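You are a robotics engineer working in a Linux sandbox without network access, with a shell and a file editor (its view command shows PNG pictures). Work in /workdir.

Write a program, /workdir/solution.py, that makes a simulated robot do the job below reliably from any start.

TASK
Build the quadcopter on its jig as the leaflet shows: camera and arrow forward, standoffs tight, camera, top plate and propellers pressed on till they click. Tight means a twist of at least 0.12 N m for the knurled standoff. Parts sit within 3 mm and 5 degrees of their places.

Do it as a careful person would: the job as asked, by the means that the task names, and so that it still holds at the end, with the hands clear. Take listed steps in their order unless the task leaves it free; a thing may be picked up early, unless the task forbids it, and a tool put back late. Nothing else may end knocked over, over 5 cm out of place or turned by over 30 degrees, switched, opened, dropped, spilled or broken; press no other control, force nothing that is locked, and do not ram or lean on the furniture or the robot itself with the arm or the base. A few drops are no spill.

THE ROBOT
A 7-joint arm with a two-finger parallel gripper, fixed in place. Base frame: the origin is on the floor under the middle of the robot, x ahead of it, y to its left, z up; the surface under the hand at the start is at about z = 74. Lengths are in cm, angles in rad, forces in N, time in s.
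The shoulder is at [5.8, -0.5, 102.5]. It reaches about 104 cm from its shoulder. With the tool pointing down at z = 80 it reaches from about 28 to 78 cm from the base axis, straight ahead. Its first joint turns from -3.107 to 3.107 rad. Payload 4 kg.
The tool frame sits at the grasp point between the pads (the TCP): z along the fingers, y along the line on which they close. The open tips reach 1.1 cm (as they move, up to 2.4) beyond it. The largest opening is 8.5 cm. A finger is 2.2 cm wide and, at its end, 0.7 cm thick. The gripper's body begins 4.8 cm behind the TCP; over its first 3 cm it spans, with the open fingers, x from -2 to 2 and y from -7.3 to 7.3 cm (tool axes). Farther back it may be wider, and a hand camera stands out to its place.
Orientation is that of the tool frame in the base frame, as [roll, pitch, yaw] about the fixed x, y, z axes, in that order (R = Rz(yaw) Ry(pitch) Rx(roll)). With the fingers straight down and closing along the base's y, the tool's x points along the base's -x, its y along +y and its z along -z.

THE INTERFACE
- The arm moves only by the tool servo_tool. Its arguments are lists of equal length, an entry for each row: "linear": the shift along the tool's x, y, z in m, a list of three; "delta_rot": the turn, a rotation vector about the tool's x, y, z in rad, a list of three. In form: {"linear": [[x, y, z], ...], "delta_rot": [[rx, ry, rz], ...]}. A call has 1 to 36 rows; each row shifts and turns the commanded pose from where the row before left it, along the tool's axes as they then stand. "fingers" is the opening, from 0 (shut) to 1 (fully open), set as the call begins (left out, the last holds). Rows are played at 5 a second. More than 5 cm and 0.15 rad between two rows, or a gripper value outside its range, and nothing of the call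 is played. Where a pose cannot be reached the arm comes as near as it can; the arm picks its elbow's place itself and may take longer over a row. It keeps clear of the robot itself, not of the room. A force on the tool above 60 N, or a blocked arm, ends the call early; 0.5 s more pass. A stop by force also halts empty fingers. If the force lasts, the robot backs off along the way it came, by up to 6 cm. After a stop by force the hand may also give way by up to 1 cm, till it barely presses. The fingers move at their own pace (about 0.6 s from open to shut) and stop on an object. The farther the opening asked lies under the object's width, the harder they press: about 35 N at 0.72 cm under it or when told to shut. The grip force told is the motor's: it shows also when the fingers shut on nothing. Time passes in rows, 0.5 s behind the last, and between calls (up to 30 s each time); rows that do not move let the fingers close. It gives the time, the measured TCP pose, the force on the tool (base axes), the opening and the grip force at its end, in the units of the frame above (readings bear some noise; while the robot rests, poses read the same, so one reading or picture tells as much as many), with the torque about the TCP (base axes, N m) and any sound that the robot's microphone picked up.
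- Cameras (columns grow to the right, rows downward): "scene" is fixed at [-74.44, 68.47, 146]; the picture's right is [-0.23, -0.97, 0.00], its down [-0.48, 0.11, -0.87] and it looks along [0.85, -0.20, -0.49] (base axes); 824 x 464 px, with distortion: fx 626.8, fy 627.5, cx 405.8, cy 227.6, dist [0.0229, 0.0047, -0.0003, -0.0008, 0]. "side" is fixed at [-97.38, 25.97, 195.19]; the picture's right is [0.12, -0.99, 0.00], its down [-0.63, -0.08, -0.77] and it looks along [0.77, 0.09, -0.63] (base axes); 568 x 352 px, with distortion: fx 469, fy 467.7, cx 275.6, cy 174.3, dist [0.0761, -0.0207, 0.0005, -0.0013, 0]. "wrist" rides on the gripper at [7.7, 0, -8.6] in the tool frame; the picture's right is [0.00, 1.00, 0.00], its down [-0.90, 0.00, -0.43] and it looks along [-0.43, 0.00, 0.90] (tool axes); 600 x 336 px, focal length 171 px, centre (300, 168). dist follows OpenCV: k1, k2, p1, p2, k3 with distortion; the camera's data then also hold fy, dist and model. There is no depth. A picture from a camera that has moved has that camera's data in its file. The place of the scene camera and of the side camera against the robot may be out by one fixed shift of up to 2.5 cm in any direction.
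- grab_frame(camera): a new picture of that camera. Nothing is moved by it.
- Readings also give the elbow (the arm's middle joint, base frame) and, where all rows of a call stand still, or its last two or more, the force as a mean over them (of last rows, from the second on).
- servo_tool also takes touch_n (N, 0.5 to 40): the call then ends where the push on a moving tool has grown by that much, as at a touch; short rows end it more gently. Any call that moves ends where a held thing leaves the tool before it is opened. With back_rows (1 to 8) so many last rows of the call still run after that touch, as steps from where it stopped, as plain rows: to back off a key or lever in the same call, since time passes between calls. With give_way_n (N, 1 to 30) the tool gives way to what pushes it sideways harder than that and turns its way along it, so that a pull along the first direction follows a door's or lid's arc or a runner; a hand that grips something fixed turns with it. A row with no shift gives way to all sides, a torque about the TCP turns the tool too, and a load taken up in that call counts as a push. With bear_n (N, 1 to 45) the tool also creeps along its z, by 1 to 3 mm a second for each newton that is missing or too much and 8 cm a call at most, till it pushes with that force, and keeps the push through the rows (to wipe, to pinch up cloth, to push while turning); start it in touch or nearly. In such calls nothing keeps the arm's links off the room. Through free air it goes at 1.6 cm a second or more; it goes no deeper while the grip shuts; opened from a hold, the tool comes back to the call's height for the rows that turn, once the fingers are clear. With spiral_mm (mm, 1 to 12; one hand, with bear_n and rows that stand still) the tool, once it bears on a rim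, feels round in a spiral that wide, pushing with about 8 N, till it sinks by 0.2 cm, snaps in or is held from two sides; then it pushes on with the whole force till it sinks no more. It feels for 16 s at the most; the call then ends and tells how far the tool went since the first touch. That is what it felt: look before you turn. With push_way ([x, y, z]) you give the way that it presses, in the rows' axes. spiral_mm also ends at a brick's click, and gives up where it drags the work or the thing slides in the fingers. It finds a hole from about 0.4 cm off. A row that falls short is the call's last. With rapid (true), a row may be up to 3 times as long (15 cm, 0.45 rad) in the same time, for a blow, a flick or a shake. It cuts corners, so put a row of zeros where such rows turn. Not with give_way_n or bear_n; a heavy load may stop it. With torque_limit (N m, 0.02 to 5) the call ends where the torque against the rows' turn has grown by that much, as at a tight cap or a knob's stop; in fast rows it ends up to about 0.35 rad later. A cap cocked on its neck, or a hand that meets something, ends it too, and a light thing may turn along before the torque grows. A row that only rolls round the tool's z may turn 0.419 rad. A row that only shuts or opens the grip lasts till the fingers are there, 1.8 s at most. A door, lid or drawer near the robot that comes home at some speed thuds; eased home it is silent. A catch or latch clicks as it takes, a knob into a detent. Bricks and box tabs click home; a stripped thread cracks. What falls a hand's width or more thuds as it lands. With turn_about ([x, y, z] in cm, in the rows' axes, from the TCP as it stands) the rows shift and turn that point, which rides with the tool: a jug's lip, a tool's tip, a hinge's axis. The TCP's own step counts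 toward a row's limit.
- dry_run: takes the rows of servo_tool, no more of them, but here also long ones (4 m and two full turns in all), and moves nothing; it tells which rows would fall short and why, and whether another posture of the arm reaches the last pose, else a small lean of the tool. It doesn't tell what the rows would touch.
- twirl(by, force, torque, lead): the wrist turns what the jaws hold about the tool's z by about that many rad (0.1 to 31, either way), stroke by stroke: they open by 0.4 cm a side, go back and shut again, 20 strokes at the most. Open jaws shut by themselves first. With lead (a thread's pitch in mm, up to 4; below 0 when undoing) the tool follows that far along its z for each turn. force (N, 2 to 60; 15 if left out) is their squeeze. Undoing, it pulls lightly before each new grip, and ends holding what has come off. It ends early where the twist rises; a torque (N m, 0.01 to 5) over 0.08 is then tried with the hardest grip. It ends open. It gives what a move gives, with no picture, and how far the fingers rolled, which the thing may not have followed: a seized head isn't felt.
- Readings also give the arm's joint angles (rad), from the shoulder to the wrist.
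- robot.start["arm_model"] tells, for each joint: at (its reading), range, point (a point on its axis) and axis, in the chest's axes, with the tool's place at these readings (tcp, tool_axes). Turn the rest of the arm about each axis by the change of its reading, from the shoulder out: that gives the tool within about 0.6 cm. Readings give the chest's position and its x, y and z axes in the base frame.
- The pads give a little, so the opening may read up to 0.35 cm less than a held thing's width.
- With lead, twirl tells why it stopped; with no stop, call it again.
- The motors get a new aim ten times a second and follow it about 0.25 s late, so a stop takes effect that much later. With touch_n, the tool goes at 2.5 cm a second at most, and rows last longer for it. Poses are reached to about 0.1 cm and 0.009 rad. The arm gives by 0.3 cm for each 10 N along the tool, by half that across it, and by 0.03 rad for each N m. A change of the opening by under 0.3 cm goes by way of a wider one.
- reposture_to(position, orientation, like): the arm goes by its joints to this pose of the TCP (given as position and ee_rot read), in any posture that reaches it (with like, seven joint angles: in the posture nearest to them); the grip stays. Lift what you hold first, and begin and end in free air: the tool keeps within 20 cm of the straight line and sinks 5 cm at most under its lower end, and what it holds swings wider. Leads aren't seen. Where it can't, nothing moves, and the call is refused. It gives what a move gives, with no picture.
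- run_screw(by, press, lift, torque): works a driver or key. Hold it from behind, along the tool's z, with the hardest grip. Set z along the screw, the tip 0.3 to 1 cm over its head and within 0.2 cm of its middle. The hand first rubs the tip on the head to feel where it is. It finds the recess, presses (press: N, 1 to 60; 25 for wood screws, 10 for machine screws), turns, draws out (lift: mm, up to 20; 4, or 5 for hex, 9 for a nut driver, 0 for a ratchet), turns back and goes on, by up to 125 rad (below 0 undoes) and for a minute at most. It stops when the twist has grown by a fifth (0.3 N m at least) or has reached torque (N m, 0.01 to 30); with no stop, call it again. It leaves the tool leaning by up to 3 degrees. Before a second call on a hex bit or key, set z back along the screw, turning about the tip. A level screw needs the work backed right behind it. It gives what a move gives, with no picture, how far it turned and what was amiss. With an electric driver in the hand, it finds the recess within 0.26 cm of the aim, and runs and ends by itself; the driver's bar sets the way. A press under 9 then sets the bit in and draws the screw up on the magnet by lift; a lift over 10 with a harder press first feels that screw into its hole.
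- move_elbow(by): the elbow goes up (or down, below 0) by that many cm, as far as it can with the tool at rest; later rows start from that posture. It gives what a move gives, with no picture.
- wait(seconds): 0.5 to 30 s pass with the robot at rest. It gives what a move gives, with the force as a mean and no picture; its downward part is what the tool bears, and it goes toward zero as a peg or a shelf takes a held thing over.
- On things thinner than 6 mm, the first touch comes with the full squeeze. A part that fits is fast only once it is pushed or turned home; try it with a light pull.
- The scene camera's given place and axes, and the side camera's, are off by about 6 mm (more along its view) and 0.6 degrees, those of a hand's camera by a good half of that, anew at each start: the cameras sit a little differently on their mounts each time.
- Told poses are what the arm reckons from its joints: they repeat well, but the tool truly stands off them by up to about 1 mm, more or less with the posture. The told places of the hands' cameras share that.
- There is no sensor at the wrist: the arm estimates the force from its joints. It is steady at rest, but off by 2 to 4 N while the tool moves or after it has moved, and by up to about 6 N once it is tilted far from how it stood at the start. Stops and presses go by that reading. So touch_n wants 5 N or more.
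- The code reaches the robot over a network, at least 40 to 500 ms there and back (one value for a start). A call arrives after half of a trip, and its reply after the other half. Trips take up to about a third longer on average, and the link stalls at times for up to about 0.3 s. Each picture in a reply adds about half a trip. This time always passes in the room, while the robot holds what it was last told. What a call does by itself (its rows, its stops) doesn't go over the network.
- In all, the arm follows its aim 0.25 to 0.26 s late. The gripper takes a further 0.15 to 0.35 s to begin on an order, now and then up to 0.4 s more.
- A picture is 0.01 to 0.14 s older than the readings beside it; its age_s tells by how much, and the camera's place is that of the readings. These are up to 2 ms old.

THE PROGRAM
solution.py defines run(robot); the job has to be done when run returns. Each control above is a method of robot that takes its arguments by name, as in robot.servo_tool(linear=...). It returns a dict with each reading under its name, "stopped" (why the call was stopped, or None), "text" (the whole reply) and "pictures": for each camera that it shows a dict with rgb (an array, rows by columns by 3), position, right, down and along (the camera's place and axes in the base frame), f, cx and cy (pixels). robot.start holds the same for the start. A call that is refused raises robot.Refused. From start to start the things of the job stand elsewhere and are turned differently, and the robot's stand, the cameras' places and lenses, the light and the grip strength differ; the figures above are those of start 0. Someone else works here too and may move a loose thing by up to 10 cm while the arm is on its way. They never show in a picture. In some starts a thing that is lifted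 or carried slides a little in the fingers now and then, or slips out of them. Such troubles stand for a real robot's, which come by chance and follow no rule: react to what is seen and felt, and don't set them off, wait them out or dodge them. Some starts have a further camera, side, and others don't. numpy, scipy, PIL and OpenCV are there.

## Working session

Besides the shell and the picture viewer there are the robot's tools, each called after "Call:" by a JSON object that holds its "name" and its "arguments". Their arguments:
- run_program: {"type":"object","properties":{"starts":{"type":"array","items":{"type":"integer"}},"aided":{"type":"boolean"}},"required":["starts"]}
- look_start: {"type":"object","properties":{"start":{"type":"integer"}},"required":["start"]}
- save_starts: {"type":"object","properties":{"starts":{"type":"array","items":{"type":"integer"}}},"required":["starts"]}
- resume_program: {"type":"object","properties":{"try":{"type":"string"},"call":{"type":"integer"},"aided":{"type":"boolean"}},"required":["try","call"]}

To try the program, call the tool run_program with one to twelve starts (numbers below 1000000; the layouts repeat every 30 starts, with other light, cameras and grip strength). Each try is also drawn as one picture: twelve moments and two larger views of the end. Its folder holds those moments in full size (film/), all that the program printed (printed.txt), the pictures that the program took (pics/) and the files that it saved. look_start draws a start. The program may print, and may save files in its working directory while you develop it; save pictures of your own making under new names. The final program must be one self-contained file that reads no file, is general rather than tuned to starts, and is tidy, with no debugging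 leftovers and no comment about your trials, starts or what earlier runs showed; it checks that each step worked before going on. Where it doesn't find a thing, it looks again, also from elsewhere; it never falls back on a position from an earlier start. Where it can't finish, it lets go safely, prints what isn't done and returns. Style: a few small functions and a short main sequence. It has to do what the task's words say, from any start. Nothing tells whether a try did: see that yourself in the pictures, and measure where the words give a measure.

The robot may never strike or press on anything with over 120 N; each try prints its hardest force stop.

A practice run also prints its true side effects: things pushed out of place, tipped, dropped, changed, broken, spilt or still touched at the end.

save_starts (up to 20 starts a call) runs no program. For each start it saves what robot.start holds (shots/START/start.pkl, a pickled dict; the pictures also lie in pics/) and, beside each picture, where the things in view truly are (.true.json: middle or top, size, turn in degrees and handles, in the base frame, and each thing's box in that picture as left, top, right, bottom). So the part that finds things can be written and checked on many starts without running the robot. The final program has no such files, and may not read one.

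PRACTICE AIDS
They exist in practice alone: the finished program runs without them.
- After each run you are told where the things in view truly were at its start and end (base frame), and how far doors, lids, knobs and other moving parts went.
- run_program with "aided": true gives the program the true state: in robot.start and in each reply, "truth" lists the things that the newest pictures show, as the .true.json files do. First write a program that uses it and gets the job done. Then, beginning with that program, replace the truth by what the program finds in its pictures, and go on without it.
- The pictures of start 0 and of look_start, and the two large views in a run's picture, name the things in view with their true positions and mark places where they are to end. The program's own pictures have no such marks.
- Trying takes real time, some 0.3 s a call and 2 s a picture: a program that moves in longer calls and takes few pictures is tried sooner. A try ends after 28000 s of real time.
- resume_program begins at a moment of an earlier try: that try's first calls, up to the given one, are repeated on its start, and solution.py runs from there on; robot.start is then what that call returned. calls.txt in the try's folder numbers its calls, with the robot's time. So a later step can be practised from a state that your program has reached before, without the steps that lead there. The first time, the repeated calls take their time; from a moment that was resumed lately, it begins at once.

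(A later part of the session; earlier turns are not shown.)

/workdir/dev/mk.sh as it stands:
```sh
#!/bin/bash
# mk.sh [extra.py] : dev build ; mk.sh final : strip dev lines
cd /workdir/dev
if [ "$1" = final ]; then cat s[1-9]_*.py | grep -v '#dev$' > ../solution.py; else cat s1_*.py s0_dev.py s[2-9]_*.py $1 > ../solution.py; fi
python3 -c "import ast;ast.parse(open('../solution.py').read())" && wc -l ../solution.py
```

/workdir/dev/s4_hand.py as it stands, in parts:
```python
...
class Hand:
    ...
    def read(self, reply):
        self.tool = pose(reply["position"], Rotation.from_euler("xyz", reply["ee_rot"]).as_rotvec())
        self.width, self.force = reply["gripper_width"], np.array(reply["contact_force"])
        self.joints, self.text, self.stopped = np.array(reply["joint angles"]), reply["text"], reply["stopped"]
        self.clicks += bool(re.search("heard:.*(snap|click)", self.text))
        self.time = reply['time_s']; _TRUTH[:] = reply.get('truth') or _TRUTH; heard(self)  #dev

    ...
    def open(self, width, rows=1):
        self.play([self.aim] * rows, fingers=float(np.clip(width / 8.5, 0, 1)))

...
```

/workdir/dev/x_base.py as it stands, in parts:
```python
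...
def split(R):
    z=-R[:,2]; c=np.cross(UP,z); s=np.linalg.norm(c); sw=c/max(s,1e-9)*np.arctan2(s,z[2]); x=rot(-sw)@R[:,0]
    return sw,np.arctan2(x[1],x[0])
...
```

```bash
cd /workdir/dev; for s in 0 24 26 5 8; do grep -m1 leaflet ../runs/014_start$s/log.txt | cut -c1-160; done; sed -i 's/^lib.keep=lambda \*a:0; /lib.identify=lambda t,*a:(t.T,.9); lib.support=lambda *a:.9; lib.keep=lambda *a:0; /' tfake.py; OMP_NUM_THREADS=1 timeout 550 python3 tfake.py 0 2 5 6 8 19 2>&1 | cut -c1-600
```

```text
[22] leaflet (-19.3 3.8 0.00 y4 t0) missing [('flight controller', 1)] weak []
[22] leaflet (-21.0 -1.8 0.00 y-1 t0) missing [('flight controller', 1)] weak []
[22] leaflet (-15.2 -4.8 0.00 y1 t0) missing [('flight controller', 1)] weak [('blue arm', np.float64(0.23)), ('red propeller', np.float64(0.18))]
[22] leaflet (-21.5 -6.6 0.00 y10 t0) missing [('flight controller', 1)] weak [('standoff', np.float64(0.25))]
[22] leaflet (-19.0 4.5 0.00 y-3 t0) missing [('flight controller', 1), ('top plate', 1)] weak [('blue arm', np.float64(0.28)), ('standoff', np.float64(0.21))]
0 t 748 cpu 7 plaaaa{'reach': 7, '-0.1/73': 1, '-0.0/73': 1, '0.1/73': 1, '0.2/73': 4} arm arma arm arm pla sta sta staa staa{'reach': 5, '-0.6/71': 1, '-0.6/72': 1, '-0.6/73': 2, '-0.5/70': 1} cam con (no flight controller) pla pro pro pro pro
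2 t 762 cpu 6 plaaaa arm arma arm arm{'reach': 1, '-1.8/72': 1} pla sta sta staa sta cam con con pla pro proa pro pro
5 t 597 cpu 4 plaa arm arm arm arm pla sta sta sta sta cam con (no flight controller) pla pro pro pro pro
6 t 734 cpu 6 plaaaa arm arm arm arm pla sta staa sta staa cam con con pla pro pro pro pro
8 t 681 cpu 6 plaaa arm arm{'hit -0.09 (-2.1 2.1 5.04 y135 t180) True': 1} arm arm pla sta sta sta staaaa cam con (no flight controller) (no top plate) pro pro pro pro
19 t 670 cpu 5 plaaaa arm arm arm arm pla sta sta sta sta{'reach': 2, '1.2/72': 2} cam con{'reach': 4, '0.3/72': 1, '0.3/73': 1, '0.3/71': 1, '0.3/70': 1} con pla pro pro pro pro
```

```bash
cd /workdir/dev; V=400 OMP_NUM_THREADS=1 timeout 550 python3 tfake.py 8 2>&1 | grep -E "==|plan|aside|first| fit" | awk '/== standoff/{c++} c>=4' | head -20 | cut -c1-150
```

```text
== standoff t 347 cpu 4
 fit standoff (-31.5 49.0 1.89 y-79 t90) sup 0.90 
 plan aside at 0.3 0.9 0.5 w 1.6 lean 140 cost 8.81
 fit standoff (-31.5 49.0 1.89 y-79 t90) sup 0.90 
 aside (4.0 53.0 3.21 y123 t180) [0.0 -0.0 -1.9 0.0 -0.0 0.0] [0 0 0]
 fit standoff (4.0 53.0 3.23 y123 t180) sup 0.90 
 plan aside at -0.0 -0.1 -0.2 w 1.6 lean 170 cost 6.27
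 fit standoff (4.0 53.0 3.23 y123 t180) sup 0.90 
 aside (13.3 52.7 1.80 y-30 t109) [0.0 -0.0 0.4 0.0 0.0 0.0] [0 0 0]
 fit standoff (13.2 52.6 0.82 y150 t90) sup 0.90 
 plan aside at 0.0 1.8 3.5 w 1.6 lean 60 cost 1.23
 fit standoff (13.2 52.6 0.82 y150 t90) sup 0.90 
 aside (14.0 57.0 0.03 y157 t0) [0.0 -0.0 -5.8 0.0 0.0 0.0] [0 0 0]
 fit standoff (14.0 57.0 0.05 y157 t0) sup 0.90 
 plan direct at 0.0 0.0 4.3 w 1.6 lean 0 cost 0.00
 fit standoff (14.0 57.0 0.05 y157 t0) sup 0.90 
== camera t 480 cpu 7
 fit camera (-17.3 32.3 0.02 y135 t0) sup 0.90 
 plan direct at 0.0 -0.0 3.3 w 1.8 lean 0 cost 0.76
 fit camera (-17.3 32.3 0.02 y135 t0) sup 0.90 
```

```bash
cd /workdir/dev; ./mk.sh; mkdir -p bak17; cp s*.py bak17/; cat > sm.py <<'E'
# summary of a run's logs
import sys,glob,re,os
for d in sorted(glob.glob(f'/workdir/runs/{sys.argv[1]}*'),key=lambda d:int(d.split('start')[1])):
    L=open(d+'/log.txt').read().split('\n'); cur=''; ev=[]
    for l in L:
        m=re.match(r'\[(\d+)\] +(.*)',l)
        if not m: continue
        n,t=m.groups()
        if t.startswith('=='): cur=t[3:].split(' t ')[0].replace('controller','c').replace('propeller','prop').replace(' plate','')
        elif t.startswith(('!!','not found','travel short','refused','~ heard: thud','straight')): ev.append((cur,n,re.sub(r'the (part |grip )?| stopped.*| out of reach.*|\(.*|\[.*| t \d.*','',t)[:30].strip()))
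    o=''; last=None
    for c,n,t in ev: o+=(f' |{c}:' if c!=last else '')+f' {n}{t.replace("!! "," ")}'; last=c
    print(d.split('/')[-1],open(d+'/printed.txt').read().strip().replace('\n',' ')[-200:],'asides',sum(' aside (' in l for l in L),o[:int(os.environ.get('W',700))])
E
```

```text
1879 ../solution.py
```

Call:
{"name": "run_program", "arguments": {"starts": [0,2,8,19,26,10,11,12,13,15,16,17], "aided": true}}

```text
start 0: the program ran to its end; ended at 1733 s after 746 calls; force stops 0; side effects: none; picture: runs/017_start0/film.png
truly, at the start (base frame, cm): studded bottom plate middle [68.4, 33.1, 77.7], turned -45.0 degrees; red motor arm middle [35.2, 20.6, 75.2], turned -43.0 degrees; blue motor arm middle [26.8, 53.1, 76.9], turned 77.0 degrees; red motor arm middle [18.3, 78.5, 75.6], turned 56.0 degrees; blue motor arm middle [45.1, 48.5, 76.2], turned 10.0 degrees; clamp plate middle [63.9, 11.3, 76.1], turned 77.0 degrees; blue speed controller board middle [54.5, 21.4, 75.6], turned -45.0 degrees; green flight controller board middle [61.4, 13.1, 75.0], turned -59.0 degrees; knurled standoff middle [22.0, 63.6, 75.6], turned 86.0 degrees; knurled standoff middle [45.5, 75.2, 75.6], turned -13.0 degrees; knurled standoff middle [40.8, 57.5, 75.6], turned 144.0 degrees; knurled standoff middle [24.2, 69.0, 74.7], turned 1.0 degrees; orange nose camera middle [40.7, 26.8, 75.1], turned 58.0 degrees; antenna top plate middle [84.4, 4.6, 74.9], turned 16.0 degrees; red propeller middle [6.7, 56.2, 74.8], turned 70.0 degrees; blue propeller middle [50.7, 33.2, 75.4], turned -11.0 degrees
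truly, at the end (base frame, cm): studded bottom plate middle [47.2, 40.2, 79.0], turned -135.0 degrees; red motor arm middle [55.6, 40.1, 78.4], turned -1.0 degrees; blue motor arm middle [47.2, 31.7, 78.4], turned -90.0 degrees; red motor arm middle [38.7, 40.1, 78.4], turned -179.0 degrees; blue motor arm middle [47.2, 48.7, 78.4], turned 90.0 degrees; clamp plate middle [46.3, 39.3, 78.4], turned -45.0 degrees; blue speed controller board middle [47.5, 40.5, 78.0], turned -44.0 degrees; green flight controller board middle [47.2, 40.2, 78.8], turned -45.0 degrees; knurled standoff middle [51.7, 40.2, 79.1], turned 78.0 degrees; knurled standoff middle [47.2, 44.7, 79.1], turned -161.0 degrees; knurled standoff middle [47.2, 35.7, 79.1], turned -20.0 degrees; knurled standoff middle [42.7, 40.2, 79.1], turned -25.0 degrees; orange nose camera middle [42.9, 35.8, 78.8], turned -45.0 degrees; antenna top plate middle [47.2, 40.2, 81.7], turned 135.0 degrees; red propeller middle [33.2, 40.0, 80.0], turned 0.0 degrees; blue propeller middle [47.3, 26.2, 80.0], turned 90.0 degrees
built 18 t 1732 cpu 73

start 2: the program ran to its end; ended at 2099 s after 778 calls; force stops 0; side effects: none; picture: runs/017_start2/film.png
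truly, at the start (base frame, cm): studded bottom plate middle [81.8, 23.1, 76.8], turned 151.0 degrees; red motor arm middle [9.7, 73.3, 75.9], turned 162.0 degrees; blue motor arm middle [50.6, 53.0, 76.2], turned -38.0 degrees; red motor arm middle [27.4, 77.5, 76.7], turned 137.0 degrees; blue motor arm middle [47.0, 42.3, 76.2], turned -29.0 degrees; clamp plate middle [52.8, 18.2, 76.3], turned 169.0 degrees; blue speed controller board middle [54.5, 28.5, 75.6], turned -45.0 degrees; green flight controller board middle [59.6, 22.8, 75.6], turned -45.0 degrees; knurled standoff middle [6.8, 61.6, 75.6], turned 50.0 degrees; knurled standoff middle [34.1, 68.8, 76.1], turned 65.0 degrees; knurled standoff middle [41.7, 52.4, 76.2], turned 125.0 degrees; knurled standoff middle [27.8, 52.0, 75.6], turned -83.0 degrees; orange nose camera middle [60.9, 29.9, 75.1], turned -51.0 degrees; antenna top plate middle [75.1, 12.9, 74.9], turned -18.0 degrees; red propeller middle [13.2, 56.8, 74.9], turned -118.0 degrees; blue propeller middle [42.7, 27.7, 75.3], turned 11.0 degrees
truly, at the end (base frame, cm): studded bottom plate middle [47.2, 47.2, 79.0], turned -46.0 degrees; red motor arm middle [38.8, 47.2, 78.4], turned -179.0 degrees; blue motor arm middle [47.2, 38.7, 78.4], turned -90.0 degrees; red motor arm middle [55.7, 47.3, 78.4], turned 1.0 degrees; blue motor arm middle [47.3, 55.7, 78.4], turned 89.0 degrees; clamp plate middle [46.4, 46.4, 78.4], turned -45.0 degrees; blue speed controller board middle [47.5, 47.5, 78.0], turned -45.0 degrees; green flight controller board middle [47.2, 47.2, 78.8], turned -45.0 degrees; knurled standoff middle [42.7, 47.3, 79.1], turned -97.0 degrees; knurled standoff middle [47.3, 51.7, 79.1], turned 70.0 degrees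; knurled standoff middle [47.2, 42.7, 79.1], turned 73.0 degrees; knurled standoff middle [51.7, 47.2, 79.1], turned -86.0 degrees; orange nose camera middle [42.9, 42.9, 78.7], turned -46.0 degrees; antenna top plate middle [47.2, 47.2, 81.7], turned -135.0 degrees; red propeller middle [61.2, 47.4, 80.0], turned -180.0 degrees; blue propeller middle [47.3, 33.2, 80.0], turned 90.0 degrees
built 18 t 2098 cpu 76

start 8: the program ran to its end; ended at 1744 s after 756 calls; force stops 0; side effects: none; picture: runs/017_start8/film.png
truly, at the start (base frame, cm): studded bottom plate middle [52.8, -11.6, 76.7], turned 5.0 degrees; red motor arm middle [44.2, 8.5, 76.2], turned -141.0 degrees; blue motor arm middle [44.2, 27.0, 77.2], turned 105.0 degrees; red motor arm middle [57.5, 52.6, 75.6], turned 28.0 degrees; blue motor arm middle [66.9, 32.2, 75.8], turned 94.0 degrees; clamp plate middle [43.4, -34.9, 76.6], turned 51.0 degrees; blue speed controller board middle [43.4, -13.1, 75.6], turned -92.0 degrees; green flight controller board middle [43.7, -21.0, 75.6], turned -92.0 degrees; knurled standoff middle [34.9, 38.0, 75.6], turned 176.0 degrees; knurled standoff middle [36.7, 23.8, 75.6], turned -53.0 degrees; knurled standoff middle [43.7, 51.4, 75.6], turned 138.0 degrees; knurled standoff middle [54.1, 30.8, 76.1], turned 147.0 degrees; orange nose camera middle [69.4, -27.7, 75.1], turned 42.0 degrees; antenna top plate middle [41.0, -34.6, 74.9], turned -122.0 degrees; red propeller middle [39.6, 41.8, 74.8], turned -176.0 degrees; blue propeller middle [34.1, 9.9, 75.3], turned -98.0 degrees
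truly, at the end (base frame, cm): studded bottom plate middle [51.8, 5.0, 79.0], turned 179.0 degrees; red motor arm middle [45.8, 11.0, 78.4], turned 136.0 degrees; blue motor arm middle [45.8, -0.9, 78.4], turned -135.0 degrees; red motor arm middle [57.8, -1.1, 78.4], turned -45.0 degrees; blue motor arm middle [57.9, 11.0, 78.4], turned 45.0 degrees; clamp plate middle [50.6, 5.0, 78.4], turned -91.0 degrees; blue speed controller board middle [52.2, 5.0, 78.0], turned -91.0 degrees; green flight controller board middle [51.8, 5.0, 78.8], turned -91.0 degrees; knurled standoff middle [55.0, 8.2, 79.1], turned -87.0 degrees; knurled standoff middle [48.6, 1.9, 79.1], turned 152.0 degrees; knurled standoff middle [48.7, 8.2, 79.1], turned 139.0 degrees; knurled standoff middle [54.9, 1.8, 79.1], turned -175.0 degrees; orange nose camera middle [45.7, 5.1, 78.7], turned -90.0 degrees; antenna top plate middle [51.8, 5.0, 81.7], turned 179.0 degrees; red propeller middle [41.8, 14.8, 80.0], turned 135.0 degrees; blue propeller middle [41.9, -4.8, 80.0], turned -135.0 degrees
built 18 t 1744 cpu 97

start 19: the program ran to its end; ended at 1580 s after 656 calls; force stops 0; side effects: none; picture: runs/017_start19/film.png
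truly, at the start (base frame, cm): studded bottom plate middle [48.5, -25.7, 76.7], turned -29.0 degrees; red motor arm middle [42.4, 23.4, 76.1], turned 176.0 degrees; blue motor arm middle [57.2, 37.1, 75.8], turned -5.0 degrees; red motor arm middle [55.5, -8.2, 76.2], turned -101.0 degrees; blue motor arm middle [56.4, 21.1, 77.1], turned 97.0 degrees; clamp plate middle [64.3, -34.3, 75.4], turned -56.0 degrees; blue speed controller board middle [44.4, -23.2, 75.8], turned -89.0 degrees; green flight controller board middle [43.1, -30.0, 75.6], turned -93.0 degrees; knurled standoff middle [43.3, 10.6, 75.6], turned 35.0 degrees; knurled standoff middle [66.4, 12.8, 75.6], turned 117.0 degrees; knurled standoff middle [57.9, 49.4, 75.6], turned 79.0 degrees; knurled standoff middle [30.8, 31.9, 75.6], turned 104.0 degrees; orange nose camera middle [63.4, -23.1, 75.1], turned -61.0 degrees; antenna top plate middle [74.9, -36.5, 74.9], turned 173.0 degrees; red propeller middle [41.5, -2.9, 75.4], turned 127.0 degrees; blue propeller middle [33.0, -13.0, 75.9], turned -90.0 degrees
truly, at the end (base frame, cm): studded bottom plate middle [51.8, -5.0, 79.0], turned 0.0 degrees; red motor arm middle [57.9, -10.9, 78.4], turned -44.0 degrees; blue motor arm middle [57.8, 1.0, 78.4], turned 45.0 degrees; red motor arm middle [45.8, 0.9, 78.4], turned 136.0 degrees; blue motor arm middle [45.9, -11.1, 78.4], turned -134.0 degrees; clamp plate middle [50.6, -5.0, 78.4], turned -90.0 degrees; blue speed controller board middle [52.3, -5.0, 78.0], turned -90.0 degrees; green flight controller board middle [51.9, -5.0, 78.8], turned -90.0 degrees; knurled standoff middle [48.6, -8.2, 79.1], turned -88.0 degrees; knurled standoff middle [55.0, -8.2, 79.1], turned -24.0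 degrees; knurled standoff middle [48.7, -1.8, 79.1], turned -101.0 degrees; knurled standoff middle [55.0, -1.8, 79.1], turned -25.0 degrees; orange nose camera middle [45.7, -5.0, 78.7], turned -89.0 degrees; antenna top plate middle [51.8, -5.0, 81.7], turned 180.0 degrees; red propeller middle [41.8, 4.8, 80.0], turned 135.0 degrees; blue propeller middle [42.0, -15.0, 80.0], turned -136.0 degrees
built 18 t 1580 cpu 65

start 26: the program ran to its end; ended at 1862 s after 751 calls; force stops 0; side effects: none; picture: runs/017_start26/film.png
truly, at the start (base frame, cm): studded bottom plate middle [62.2, 6.4, 77.0], turned 83.0 degrees; red motor arm middle [23.3, 52.7, 77.1], turned 137.0 degrees; blue motor arm middle [25.1, 79.8, 75.6], turned 22.0 degrees; red motor arm middle [27.3, 58.2, 77.1], turned 139.0 degrees; blue motor arm middle [45.5, 50.3, 76.2], turned 146.0 degrees; clamp plate middle [80.7, 12.1, 75.4], turned -137.0 degrees; blue speed controller board middle [54.5, 21.4, 75.6], turned -45.0 degrees; green flight controller board middle [56.9, 9.4, 74.4], turned -33.0 degrees; knurled standoff middle [13.0, 57.6, 75.6], turned 26.0 degrees; knurled standoff middle [21.9, 69.3, 76.1], turned -45.0 degrees; knurled standoff middle [43.3, 78.4, 75.6], turned -61.0 degrees; knurled standoff middle [8.8, 73.3, 75.6], turned -168.0 degrees; orange nose camera middle [48.2, 19.4, 75.1], turned -121.0 degrees; antenna top plate middle [68.4, 1.4, 74.9], turned -14.0 degrees; red propeller middle [13.8, 45.6, 74.9], turned 76.0 degrees; blue propeller middle [66.3, 32.8, 75.1], turned -144.0 degrees
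truly, at the end (base frame, cm): studded bottom plate middle [47.3, 40.2, 79.0], turned 135.0 degrees; red motor arm middle [38.8, 40.0, 78.4], turned -179.0 degrees; blue motor arm middle [47.3, 48.7, 78.4], turned 90.0 degrees; red motor arm middle [55.8, 40.3, 78.4], turned 1.0 degrees; blue motor arm middle [47.4, 31.6, 78.4], turned -89.0 degrees; clamp plate middle [46.4, 39.3, 78.4], turned -45.0 degrees; blue speed controller board middle [47.6, 40.5, 78.0], turned -44.0 degrees; green flight controller board middle [47.3, 40.2, 78.8], turned -44.0 degrees; knurled standoff middle [47.3, 35.7, 79.1], turned 8.0 degrees; knurled standoff middle [51.8, 40.2, 79.1], turned 167.0 degrees; knurled standoff middle [47.3, 44.7, 79.1], turned 5.0 degrees; knurled standoff middle [42.8, 40.2, 79.1], turned -74.0 degrees; orange nose camera middle [43.0, 35.8, 78.7], turned -46.0 degrees; antenna top plate middle [47.3, 40.2, 81.7], turned 45.0 degrees; red propeller middle [33.3, 39.9, 80.0], turned 179.0 degrees; blue propeller middle [47.5, 26.1, 80.0], turned -90.0 degrees
built 18 t 1862 cpu 73

start 10: the program ran to its end; ended at 2680 s after 1075 calls; force stops 0; side effects: none; picture: runs/017_start10/film.png
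truly, at the start (base frame, cm): studded bottom plate middle [66.2, -6.4, 76.4], turned 170.0 degrees; red motor arm middle [48.3, 26.2, 76.2], turned -39.0 degrees; blue motor arm middle [28.7, 52.4, 77.1], turned -32.0 degrees; red motor arm middle [10.6, 62.9, 75.6], turned 68.0 degrees; blue motor arm middle [34.1, 56.4, 77.1], turned 136.0 degrees; clamp plate middle [56.6, 9.3, 77.2], turned -176.0 degrees; blue speed controller board middle [54.5, 14.4, 75.6], turned -43.0 degrees; green flight controller board middle [59.6, 8.7, 75.6], turned -44.0 degrees; knurled standoff middle [4.9, 46.0, 75.6], turned -19.0 degrees; knurled standoff middle [25.7, 34.2, 75.6], turned -19.0 degrees; knurled standoff middle [22.3, 30.4, 76.1], turned -116.0 degrees; knurled standoff middle [38.2, 46.1, 75.6], turned 158.0 degrees; orange nose camera middle [82.6, 33.4, 75.1], turned 63.0 degrees; antenna top plate middle [83.9, 5.3, 74.9], turned -70.0 degrees; red propeller middle [49.6, 38.5, 75.4], turned 127.0 degrees; blue propeller middle [34.4, 18.1, 75.3], turned -174.0 degrees
truly, at the end (base frame, cm): studded bottom plate middle [47.2, 33.1, 79.0], turned -135.0 degrees; red motor arm middle [55.7, 33.0, 78.4], turned -1.0 degrees; blue motor arm middle [47.3, 41.6, 78.4], turned 90.0 degrees; red motor arm middle [38.7, 33.1, 78.4], turned -180.0 degrees; blue motor arm middle [47.2, 24.7, 78.4], turned -91.0 degrees; clamp plate middle [46.4, 32.3, 78.4], turned -45.0 degrees; blue speed controller board middle [47.6, 33.5, 78.0], turned -45.0 degrees; green flight controller board middle [47.3, 33.2, 78.8], turned -45.0 degrees; knurled standoff middle [42.7, 33.2, 79.1], turned -126.0 degrees; knurled standoff middle [51.7, 33.1, 79.1], turned 15.0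 degrees; knurled standoff middle [47.3, 37.6, 79.1], turned -164.0 degrees; knurled standoff middle [47.2, 28.6, 79.1], turned 76.0 degrees; orange nose camera middle [42.9, 28.8, 78.7], turned -44.0 degrees; antenna top plate middle [47.2, 33.1, 81.7], turned -135.0 degrees; red propeller middle [61.2, 32.9, 80.0], turned 180.0 degrees; blue propeller middle [47.1, 19.2, 80.0], turned -90.0 degrees
built 18 t 2679 cpu 95

start 11: the program ran to its end; ended at 1855 s after 763 calls; force stops 0; side effects: none; picture: runs/017_start11/film.png
truly, at the start (base frame, cm): studded bottom plate middle [56.1, 19.5, 78.5], turned 50.0 degrees; red motor arm middle [29.7, 47.3, 75.8], turned -151.0 degrees; blue motor arm middle [22.0, 80.1, 75.6], turned 142.0 degrees; red motor arm middle [7.7, 72.4, 75.6], turned -85.0 degrees; blue motor arm middle [34.9, 64.4, 77.1], turned 135.0 degrees; clamp plate middle [68.0, -3.3, 75.1], turned 28.0 degrees; blue speed controller board middle [54.5, 21.5, 75.6], turned -45.0 degrees; green flight controller board middle [59.6, 15.8, 75.6], turned -45.0 degrees; knurled standoff middle [13.4, 52.7, 75.6], turned -57.0 degrees; knurled standoff middle [29.0, 81.7, 75.6], turned -40.0 degrees; knurled standoff middle [43.3, 57.7, 75.6], turned -28.0 degrees; knurled standoff middle [37.8, 77.6, 75.6], turned 41.0 degrees; orange nose camera middle [67.3, 36.4, 75.1], turned -80.0 degrees; antenna top plate middle [59.0, 5.5, 74.9], turned -137.0 degrees; red propeller middle [39.9, 43.8, 75.4], turned 11.0 degrees; blue propeller middle [57.8, 30.4, 74.9], turned 100.0 degrees
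truly, at the end (base frame, cm): studded bottom plate middle [47.2, 40.2, 79.0], turned 45.0 degrees; red motor arm middle [55.7, 40.2, 78.4], turned 0.0 degrees; blue motor arm middle [47.3, 48.7, 78.4], turned 89.0 degrees; red motor arm middle [38.7, 40.1, 78.4], turned -179.0 degrees; blue motor arm middle [47.3, 31.7, 78.4], turned -89.0 degrees; clamp plate middle [46.3, 39.3, 78.4], turned -45.0 degrees; blue speed controller board middle [47.5, 40.5, 78.0], turned -44.0 degrees; green flight controller board middle [47.2, 40.2, 78.8], turned -45.0 degrees; knurled standoff middle [51.7, 40.1, 79.1], turned 144.0 degrees; knurled standoff middle [42.7, 40.2, 79.1], turned 112.0 degrees; knurled standoff middle [47.2, 35.7, 79.1], turned -59.0 degrees; knurled standoff middle [47.2, 44.7, 79.1], turned 4.0 degrees; orange nose camera middle [42.9, 35.8, 78.7], turned -45.0 degrees; antenna top plate middle [47.2, 40.2, 81.7], turned 45.0 degrees; red propeller middle [61.2, 40.2, 80.0], turned -180.0 degrees; blue propeller middle [47.4, 26.2, 80.0], turned -90.0 degrees
built 18 t 1854 cpu 79

start 12: the program ran to its end; ended at 1664 s after 648 calls; force stops 0; side effects: none; picture: runs/017_start12/film.png
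truly, at the start (base frame, cm): studded bottom plate middle [61.2, 4.0, 77.5], turned -123.0 degrees; red motor arm middle [33.5, 59.6, 77.0], turned 140.0 degrees; blue motor arm middle [39.7, 40.4, 76.2], turned 67.0 degrees; red motor arm middle [43.4, 27.6, 76.2], turned -140.0 degrees; blue motor arm middle [22.7, 77.1, 75.6], turned -81.0 degrees; clamp plate middle [75.0, 22.8, 76.0], turned -139.0 degrees; blue speed controller board middle [51.0, 17.9, 75.6], turned -45.0 degrees; green flight controller board middle [56.7, 21.1, 74.4], turned -36.0 degrees; knurled standoff middle [23.1, 58.4, 76.1], turned 22.0 degrees; knurled standoff middle [16.8, 30.0, 75.6], turned 112.0 degrees; knurled standoff middle [2.2, 50.3, 75.6], turned 106.0 degrees; knurled standoff middle [34.8, 75.4, 75.6], turned 22.0 degrees; orange nose camera middle [55.1, -2.4, 75.1], turned -106.0 degrees; antenna top plate middle [65.3, 2.2, 74.9], turned 97.0 degrees; red propeller middle [13.4, 40.3, 75.9], turned -45.0 degrees; blue propeller middle [48.9, 6.1, 75.6], turned -144.0 degrees
truly, at the end (base frame, cm): studded bottom plate middle [43.7, 36.6, 79.0], turned -135.0 degrees; red motor arm middle [52.2, 36.6, 78.4], turned 0.0 degrees; blue motor arm middle [43.8, 45.1, 78.4], turned 90.0 degrees; red motor arm middle [35.3, 36.7, 78.4], turned 179.0 degrees; blue motor arm middle [43.6, 28.2, 78.4], turned -91.0 degrees; clamp plate middle [42.8, 35.7, 78.4], turned -46.0 degrees; blue speed controller board middle [44.0, 36.9, 78.0], turned -45.0 degrees; green flight controller board middle [43.7, 36.6, 78.8], turned -45.0 degrees; knurled standoff middle [48.2, 36.6, 79.1], turned 173.0 degrees; knurled standoff middle [43.7, 32.1, 79.1], turned 3.0 degrees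; knurled standoff middle [43.8, 41.1, 79.1], turned 98.0 degrees; knurled standoff middle [39.2, 36.7, 79.1], turned -16.0 degrees; orange nose camera middle [39.3, 32.3, 78.7], turned -45.0 degrees; antenna top plate middle [43.7, 36.6, 81.7], turned 45.0 degrees; red propeller middle [29.7, 36.8, 80.0], turned 180.0 degrees; blue propeller middle [43.7, 50.6, 80.0], turned -92.0 degrees
built 18 t 1664 cpu 62

start 13: the program ran to its end; ended at 1641 s after 678 calls; force stops 0; side effects: none; picture: runs/017_start13/film.png
truly, at the start (base frame, cm): studded bottom plate middle [35.9, -31.7, 76.6], turned 109.0 degrees; red motor arm middle [38.6, 25.6, 76.0], turned -96.0 degrees; blue motor arm middle [63.0, 27.0, 76.7], turned 110.0 degrees; red motor arm middle [44.7, 40.8, 76.7], turned 166.0 degrees; blue motor arm middle [47.7, 8.5, 76.2], turned 81.0 degrees; clamp plate middle [41.8, -45.9, 75.1], turned 85.0 degrees; blue speed controller board middle [43.7, -18.4, 75.6], turned -90.0 degrees; green flight controller board middle [43.6, -24.5, 75.5], turned -91.0 degrees; knurled standoff middle [53.5, 16.1, 75.6], turned 167.0 degrees; knurled standoff middle [31.0, 31.9, 75.6], turned 11.0 degrees; knurled standoff middle [72.8, 32.7, 75.6], turned 144.0 degrees; knurled standoff middle [53.4, 6.7, 76.2], turned 114.0 degrees; orange nose camera middle [37.7, -21.5, 75.1], turned 32.0 degrees; antenna top plate middle [43.4, -32.6, 74.9], turned 80.0 degrees; red propeller middle [35.2, 28.3, 74.8], turned -84.0 degrees; blue propeller middle [59.3, -4.2, 75.4], turned -82.0 degrees
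truly, at the end (base frame, cm): studded bottom plate middle [51.8, 0.0, 79.0], turned 89.0 degrees; red motor arm middle [57.8, -6.0, 78.4], turned -45.0 degrees; blue motor arm middle [45.8, -5.9, 78.4], turned -135.0 degrees; red motor arm middle [45.8, 6.0, 78.4], turned 136.0 degrees; blue motor arm middle [57.8, 6.0, 78.4], turned 45.0 degrees; clamp plate middle [50.6, 0.0, 78.4], turned -91.0 degrees; blue speed controller board middle [52.2, 0.0, 78.0], turned -91.0 degrees; green flight controller board middle [51.8, 0.0, 78.8], turned -91.0 degrees; knurled standoff middle [48.6, -3.1, 79.1], turned 141.0 degrees; knurled standoff middle [55.0, 3.1, 79.1], turned 114.0 degrees; knurled standoff middle [48.7, 3.2, 79.1], turned -74.0 degrees; knurled standoff middle [54.9, -3.2, 79.1], turned 49.0 degrees; orange nose camera middle [45.7, 0.1, 78.8], turned -91.0 degrees; antenna top plate middle [51.8, 0.0, 81.7], turned 0.0 degrees; red propeller middle [41.9, 9.8, 80.0], turned 135.0 degrees; blue propeller middle [41.9, -9.9, 79.9], turned 44.0 degrees
built 18 t 1641 cpu 75

start 15: the program ran to its end; ended at 1835 s after 655 calls; force stops 0; side effects: none; picture: runs/017_start15/film.png
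truly, at the start (base frame, cm): studded bottom plate middle [67.2, 5.6, 76.4], turned -52.0 degrees; red motor arm middle [20.7, 47.7, 75.6], turned -47.0 degrees; blue motor arm middle [27.6, 58.8, 77.1], turned 144.0 degrees; red motor arm middle [16.9, 73.7, 75.9], turned -174.0 degrees; blue motor arm middle [33.4, 33.6, 76.2], turned 31.0 degrees; clamp plate middle [74.1, 26.5, 75.6], turned 72.0 degrees; blue speed controller board middle [54.5, 21.4, 75.6], turned -45.0 degrees; green flight controller board middle [63.9, 18.4, 74.4], turned -59.0 degrees; knurled standoff middle [27.8, 71.8, 75.6], turned 128.0 degrees; knurled standoff middle [32.8, 49.5, 75.6], turned 64.0 degrees; knurled standoff middle [18.5, 38.1, 75.6], turned -177.0 degrees; knurled standoff middle [38.3, 54.0, 75.6], turned -124.0 degrees; orange nose camera middle [66.4, 36.9, 75.1], turned 156.0 degrees; antenna top plate middle [88.3, 11.1, 74.9], turned 133.0 degrees; red propeller middle [10.0, 50.5, 74.8], turned -38.0 degrees; blue propeller middle [42.5, 18.6, 75.3], turned -98.0 degrees
truly, at the end (base frame, cm): studded bottom plate middle [47.2, 40.2, 79.0], turned -136.0 degrees; red motor arm middle [55.7, 40.2, 78.4], turned 1.0 degrees; blue motor arm middle [47.2, 31.7, 78.4], turned -90.0 degrees; red motor arm middle [38.8, 40.2, 78.4], turned -180.0 degrees; blue motor arm middle [47.3, 48.7, 78.4], turned 89.0 degrees; clamp plate middle [46.4, 39.3, 78.4], turned -46.0 degrees; blue speed controller board middle [47.6, 40.5, 78.0], turned -45.0 degrees; green flight controller board middle [47.3, 40.2, 78.8], turned -46.0 degrees; knurled standoff middle [42.7, 40.2, 79.1], turned -93.0 degrees; knurled standoff middle [51.7, 40.1, 79.1], turned 47.0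 degrees; knurled standoff middle [47.3, 44.7, 79.1], turned -117.0 degrees; knurled standoff middle [47.2, 35.7, 79.1], turned -174.0 degrees; orange nose camera middle [42.9, 35.9, 78.7], turned -46.0 degrees; antenna top plate middle [47.2, 40.2, 81.7], turned 134.0 degrees; red propeller middle [61.2, 40.3, 80.0], turned 180.0 degrees; blue propeller middle [47.3, 26.1, 80.0], turned -90.0 degrees
built 18 t 1834 cpu 65

start 16: the program ran to its end; ended at 1412 s after 624 calls; force stops 0; side effects: none; picture: runs/017_start16/film.png
truly, at the start (base frame, cm): studded bottom plate middle [55.8, 26.6, 78.2], turned 70.0 degrees; red motor arm middle [27.8, 52.0, 77.1], turned 138.0 degrees; blue motor arm middle [53.0, 48.8, 76.2], turned 119.0 degrees; red motor arm middle [16.3, 71.9, 75.6], turned 37.0 degrees; blue motor arm middle [39.2, 65.4, 76.9], turned 178.0 degrees; clamp plate middle [75.2, 7.2, 75.1], turned -101.0 degrees; blue speed controller board middle [58.3, 24.6, 75.6], turned -39.0 degrees; green flight controller board middle [69.6, 17.5, 74.4], turned -24.0 degrees; knurled standoff middle [31.0, 58.0, 76.1], turned 2.0 degrees; knurled standoff middle [32.1, 79.4, 75.6], turned 45.0 degrees; knurled standoff middle [43.8, 54.7, 75.6], turned -155.0 degrees; knurled standoff middle [51.9, 60.9, 75.6], turned 116.0 degrees; orange nose camera middle [67.2, 38.9, 75.1], turned -25.0 degrees; antenna top plate middle [86.4, 13.2, 74.9], turned 59.0 degrees; red propeller middle [19.0, 61.2, 74.8], turned -148.0 degrees; blue propeller middle [43.9, 18.9, 74.9], turned 109.0 degrees
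truly, at the end (base frame, cm): studded bottom plate middle [45.7, 44.2, 78.7], turned 54.0 degrees; red motor arm middle [32.3, 49.4, 75.6], turned -138.0 degrees; blue motor arm middle [42.9, 51.9, 77.2], turned 127.0 degrees; red motor arm middle [4.7, 65.9, 75.6], turned 143.0 degrees; blue motor arm middle [42.6, 39.2, 77.3], turned -171.0 degrees; clamp plate middle [75.2, 7.2, 75.1], turned -101.0 degrees; blue speed controller board middle [58.4, 24.6, 75.6], turned -39.0 degrees; green flight controller board middle [69.6, 17.5, 74.4], turned -24.0 degrees; knurled standoff middle [31.0, 58.0, 76.1], turned 2.0 degrees; knurled standoff middle [32.1, 79.4, 75.6], turned 45.0 degrees; knurled standoff middle [39.2, 53.6, 75.6], turned -10.0 degrees; knurled standoff middle [51.9, 60.9, 75.6], turned 116.0 degrees; orange nose camera middle [67.2, 38.9, 75.1], turned -25.0 degrees; antenna top plate middle [86.4, 13.2, 74.9], turned 59.0 degrees; red propeller middle [19.0, 61.2, 74.8], turned -148.0 degrees; blue propeller middle [43.9, 18.9, 74.9], turned 109.0 degrees
Not fitted: red arm, clamp plate, standoff, standoff, standoff, standoff, camera, speed controller, flight controller, top plate, blue propeller, red propeller, blue propeller, red propeller
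built 4 t 1412 cpu 123

start 17: the program ran to its end; ended at 1935 s after 734 calls; force stops 0; side effects: none; picture: runs/017_start17/film.png
truly, at the start (base frame, cm): studded bottom plate middle [64.7, 13.0, 77.4], turned 138.0 degrees; red motor arm middle [19.0, 77.9, 75.6], turned 35.0 degrees; blue motor arm middle [27.3, 58.5, 77.1], turned 134.0 degrees; red motor arm middle [39.2, 46.6, 76.2], turned -75.0 degrees; blue motor arm middle [47.0, 51.2, 76.2], turned -49.0 degrees; clamp plate middle [70.4, 29.9, 76.7], turned -47.0 degrees; blue speed controller board middle [54.2, 20.3, 75.6], turned -44.0 degrees; green flight controller board middle [59.9, 15.4, 75.8], turned -39.0 degrees; knurled standoff middle [33.8, 79.3, 75.6], turned -136.0 degrees; knurled standoff middle [11.4, 68.9, 75.6], turned -49.0 degrees; knurled standoff middle [12.1, 54.4, 75.6], turned -19.0 degrees; knurled standoff middle [50.8, 59.8, 75.6], turned -108.0 degrees; orange nose camera middle [55.7, 2.4, 75.1], turned -111.0 degrees; antenna top plate middle [68.1, 0.6, 74.9], turned 41.0 degrees; red propeller middle [27.1, 43.1, 74.9], turned 134.0 degrees; blue propeller middle [52.5, 33.4, 75.4], turned -110.0 degrees
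truly, at the end (base frame, cm): studded bottom plate middle [47.2, 40.2, 79.0], turned -135.0 degrees; red motor arm middle [38.8, 40.1, 78.4], turned -180.0 degrees; blue motor arm middle [47.3, 31.7, 78.4], turned -89.0 degrees; red motor arm middle [55.7, 40.2, 78.4], turned 1.0 degrees; blue motor arm middle [47.3, 48.7, 78.4], turned 90.0 degrees; clamp plate middle [46.3, 39.3, 78.4], turned -45.0 degrees; blue speed controller board middle [47.5, 40.4, 78.0], turned -46.0 degrees; green flight controller board middle [47.3, 40.1, 78.8], turned -46.0 degrees; knurled standoff middle [47.3, 44.7, 79.1], turned 51.0 degrees; knurled standoff middle [42.7, 40.2, 79.1], turned -56.0 degrees; knurled standoff middle [51.7, 40.1, 79.1], turned 20.0 degrees; knurled standoff middle [47.2, 35.7, 79.1], turned 5.0 degrees; orange nose camera middle [42.9, 35.8, 78.7], turned -45.0 degrees; antenna top plate middle [47.2, 40.2, 81.7], turned 45.0 degrees; red propeller middle [33.2, 40.1, 80.0], turned 180.0 degrees; blue propeller middle [47.4, 26.2, 80.0], turned -90.0 degrees
built 18 t 1934 cpu 73
```

```bash
cd /workdir/dev; ls; wc -l s*.py; ls ../runs | tail -20
```

```text
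ba.py
bak14
bak17
dims.pkl
dims.py
e.py
e1.py
e2.py
e3.py
e4.py
e5.py
ed.py
ev.py
he22.npy
lib.py
mk.sh
pm.py
s0_dev.py
s1_shapes.py
s2_parts.py
s3_sight.py
s4_hand.py
s5_find.py
s6_search.py
s7_plan.py
s8_act.py
s9_main.py
sm.py
t.py
t1.py
tdet.py
tex.py
tfake.py
th.py
tplan.py
tsv.py
tv.py
tv2.py
u.py
x2.py
x_base.py
x_post.py
   32 s0_dev.py
  181 s1_shapes.py
  228 s2_parts.py
  246 s3_sight.py
  102 s4_hand.py
  101 s5_find.py
  215 s6_search.py
  284 s7_plan.py
  396 s8_act.py
   94 s9_main.py
   13 sm.py
 1892 total
014_start4
014_start5
014_start6
014_start7
014_start8
014_start9
015_start0
016_start0
017_start0
017_start10
017_start11
017_start12
017_start13
017_start15
017_start16
017_start17
017_start19
017_start2
017_start26
017_start8
```

```bash
cd /workdir/dev && cat sm.py; W=170 python3 sm.py 017 | head -250
```

```text
# summary of a run's logs
import sys,glob,re,os
for d in sorted(glob.glob(f'/workdir/runs/{sys.argv[1]}*'),key=lambda d:int(d.split('start')[1])):
    L=open(d+'/log.txt').read().split('\n'); cur=''; ev=[]
    for l in L:
        m=re.match(r'\[(\d+)\] +(.*)',l)
        if not m: continue
        n,t=m.groups()
        if t.startswith('=='): cur=t[3:].split(' t ')[0].replace('controller','c').replace('propeller','prop').replace(' plate','')
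        elif t.startswith(('!!','not found','travel short','refused','~ heard: thud','straight')): ev.append((cur,n,re.sub(r'the (part |grip )?| stopped.*| out of reach.*|\(.*|\[.*| t \d.*','',t)[:30].strip()))
    o=''; last=None
    for c,n,t in ev: o+=(f' |{c}:' if c!=last else '')+f' {n}{t.replace("!! "," ")}'; last=c
    print(d.split('/')[-1],open(d+'/printed.txt').read().strip().replace('\n',' ')[-200:],'asides',sum(' aside (' in l for l in L),o[:int(os.environ.get('W',700))])
017_start0 built 18 t 1732 cpu 73 asides 6  |red arm: 60straight 67straight |standoff: 114straight 127straight
017_start2 built 18 t 2098 cpu 76 asides 6  |bottom: 26 slipped out |top: 167 slipped out |red prop: 199refused 199refused 199refused 199straight 206straight
017_start8 built 18 t 1744 cpu 97 asides 4  |bottom: 32 has moved |red arm: 74 slipped out |standoff: 94straight |camera: 152straight 158straight
017_start10 built 18 t 2679 cpu 95 asides 14  |standoff: 92straight |camera: 122straight |blue prop: 153straight |red prop: 171 slipped out 171straight 179 slipped out 230straight 246 has wrong width 258straight 315
017_start11 built 18 t 1854 cpu 79 asides 7  |bottom: 32 has moved |red prop: 197 is not seen in fingers
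017_start12 built 18 t 1664 cpu 62 asides 4 
017_start13 built 18 t 1641 cpu 75 asides 5 
017_start15 built 18 t 1834 cpu 65 asides 4 
017_start16 ed arm, clamp plate, standoff, standoff, standoff, standoff, camera, speed controller, flight controller, top plate, blue propeller, red propeller, blue propeller, red propeller built 4 t 1412 cpu 123 asides 7  |red arm: 70 does not go on 78 does not go on 89 is not on its seat 95not found speed controller 106 does not go on 109not found speed controller 115not found red propel
017_start17 built 18 t 1934 cpu 73 asides 7  |blue prop: 197straight
017_start19 built 18 t 1580 cpu 65 asides 2  |bottom: 28straight 34straight 41 has wrong width |standoff: 96straight 103straight |camera: 117straight
017_start26 built 18 t 1862 cpu 73 asides 7  |standoff: 110straight
```

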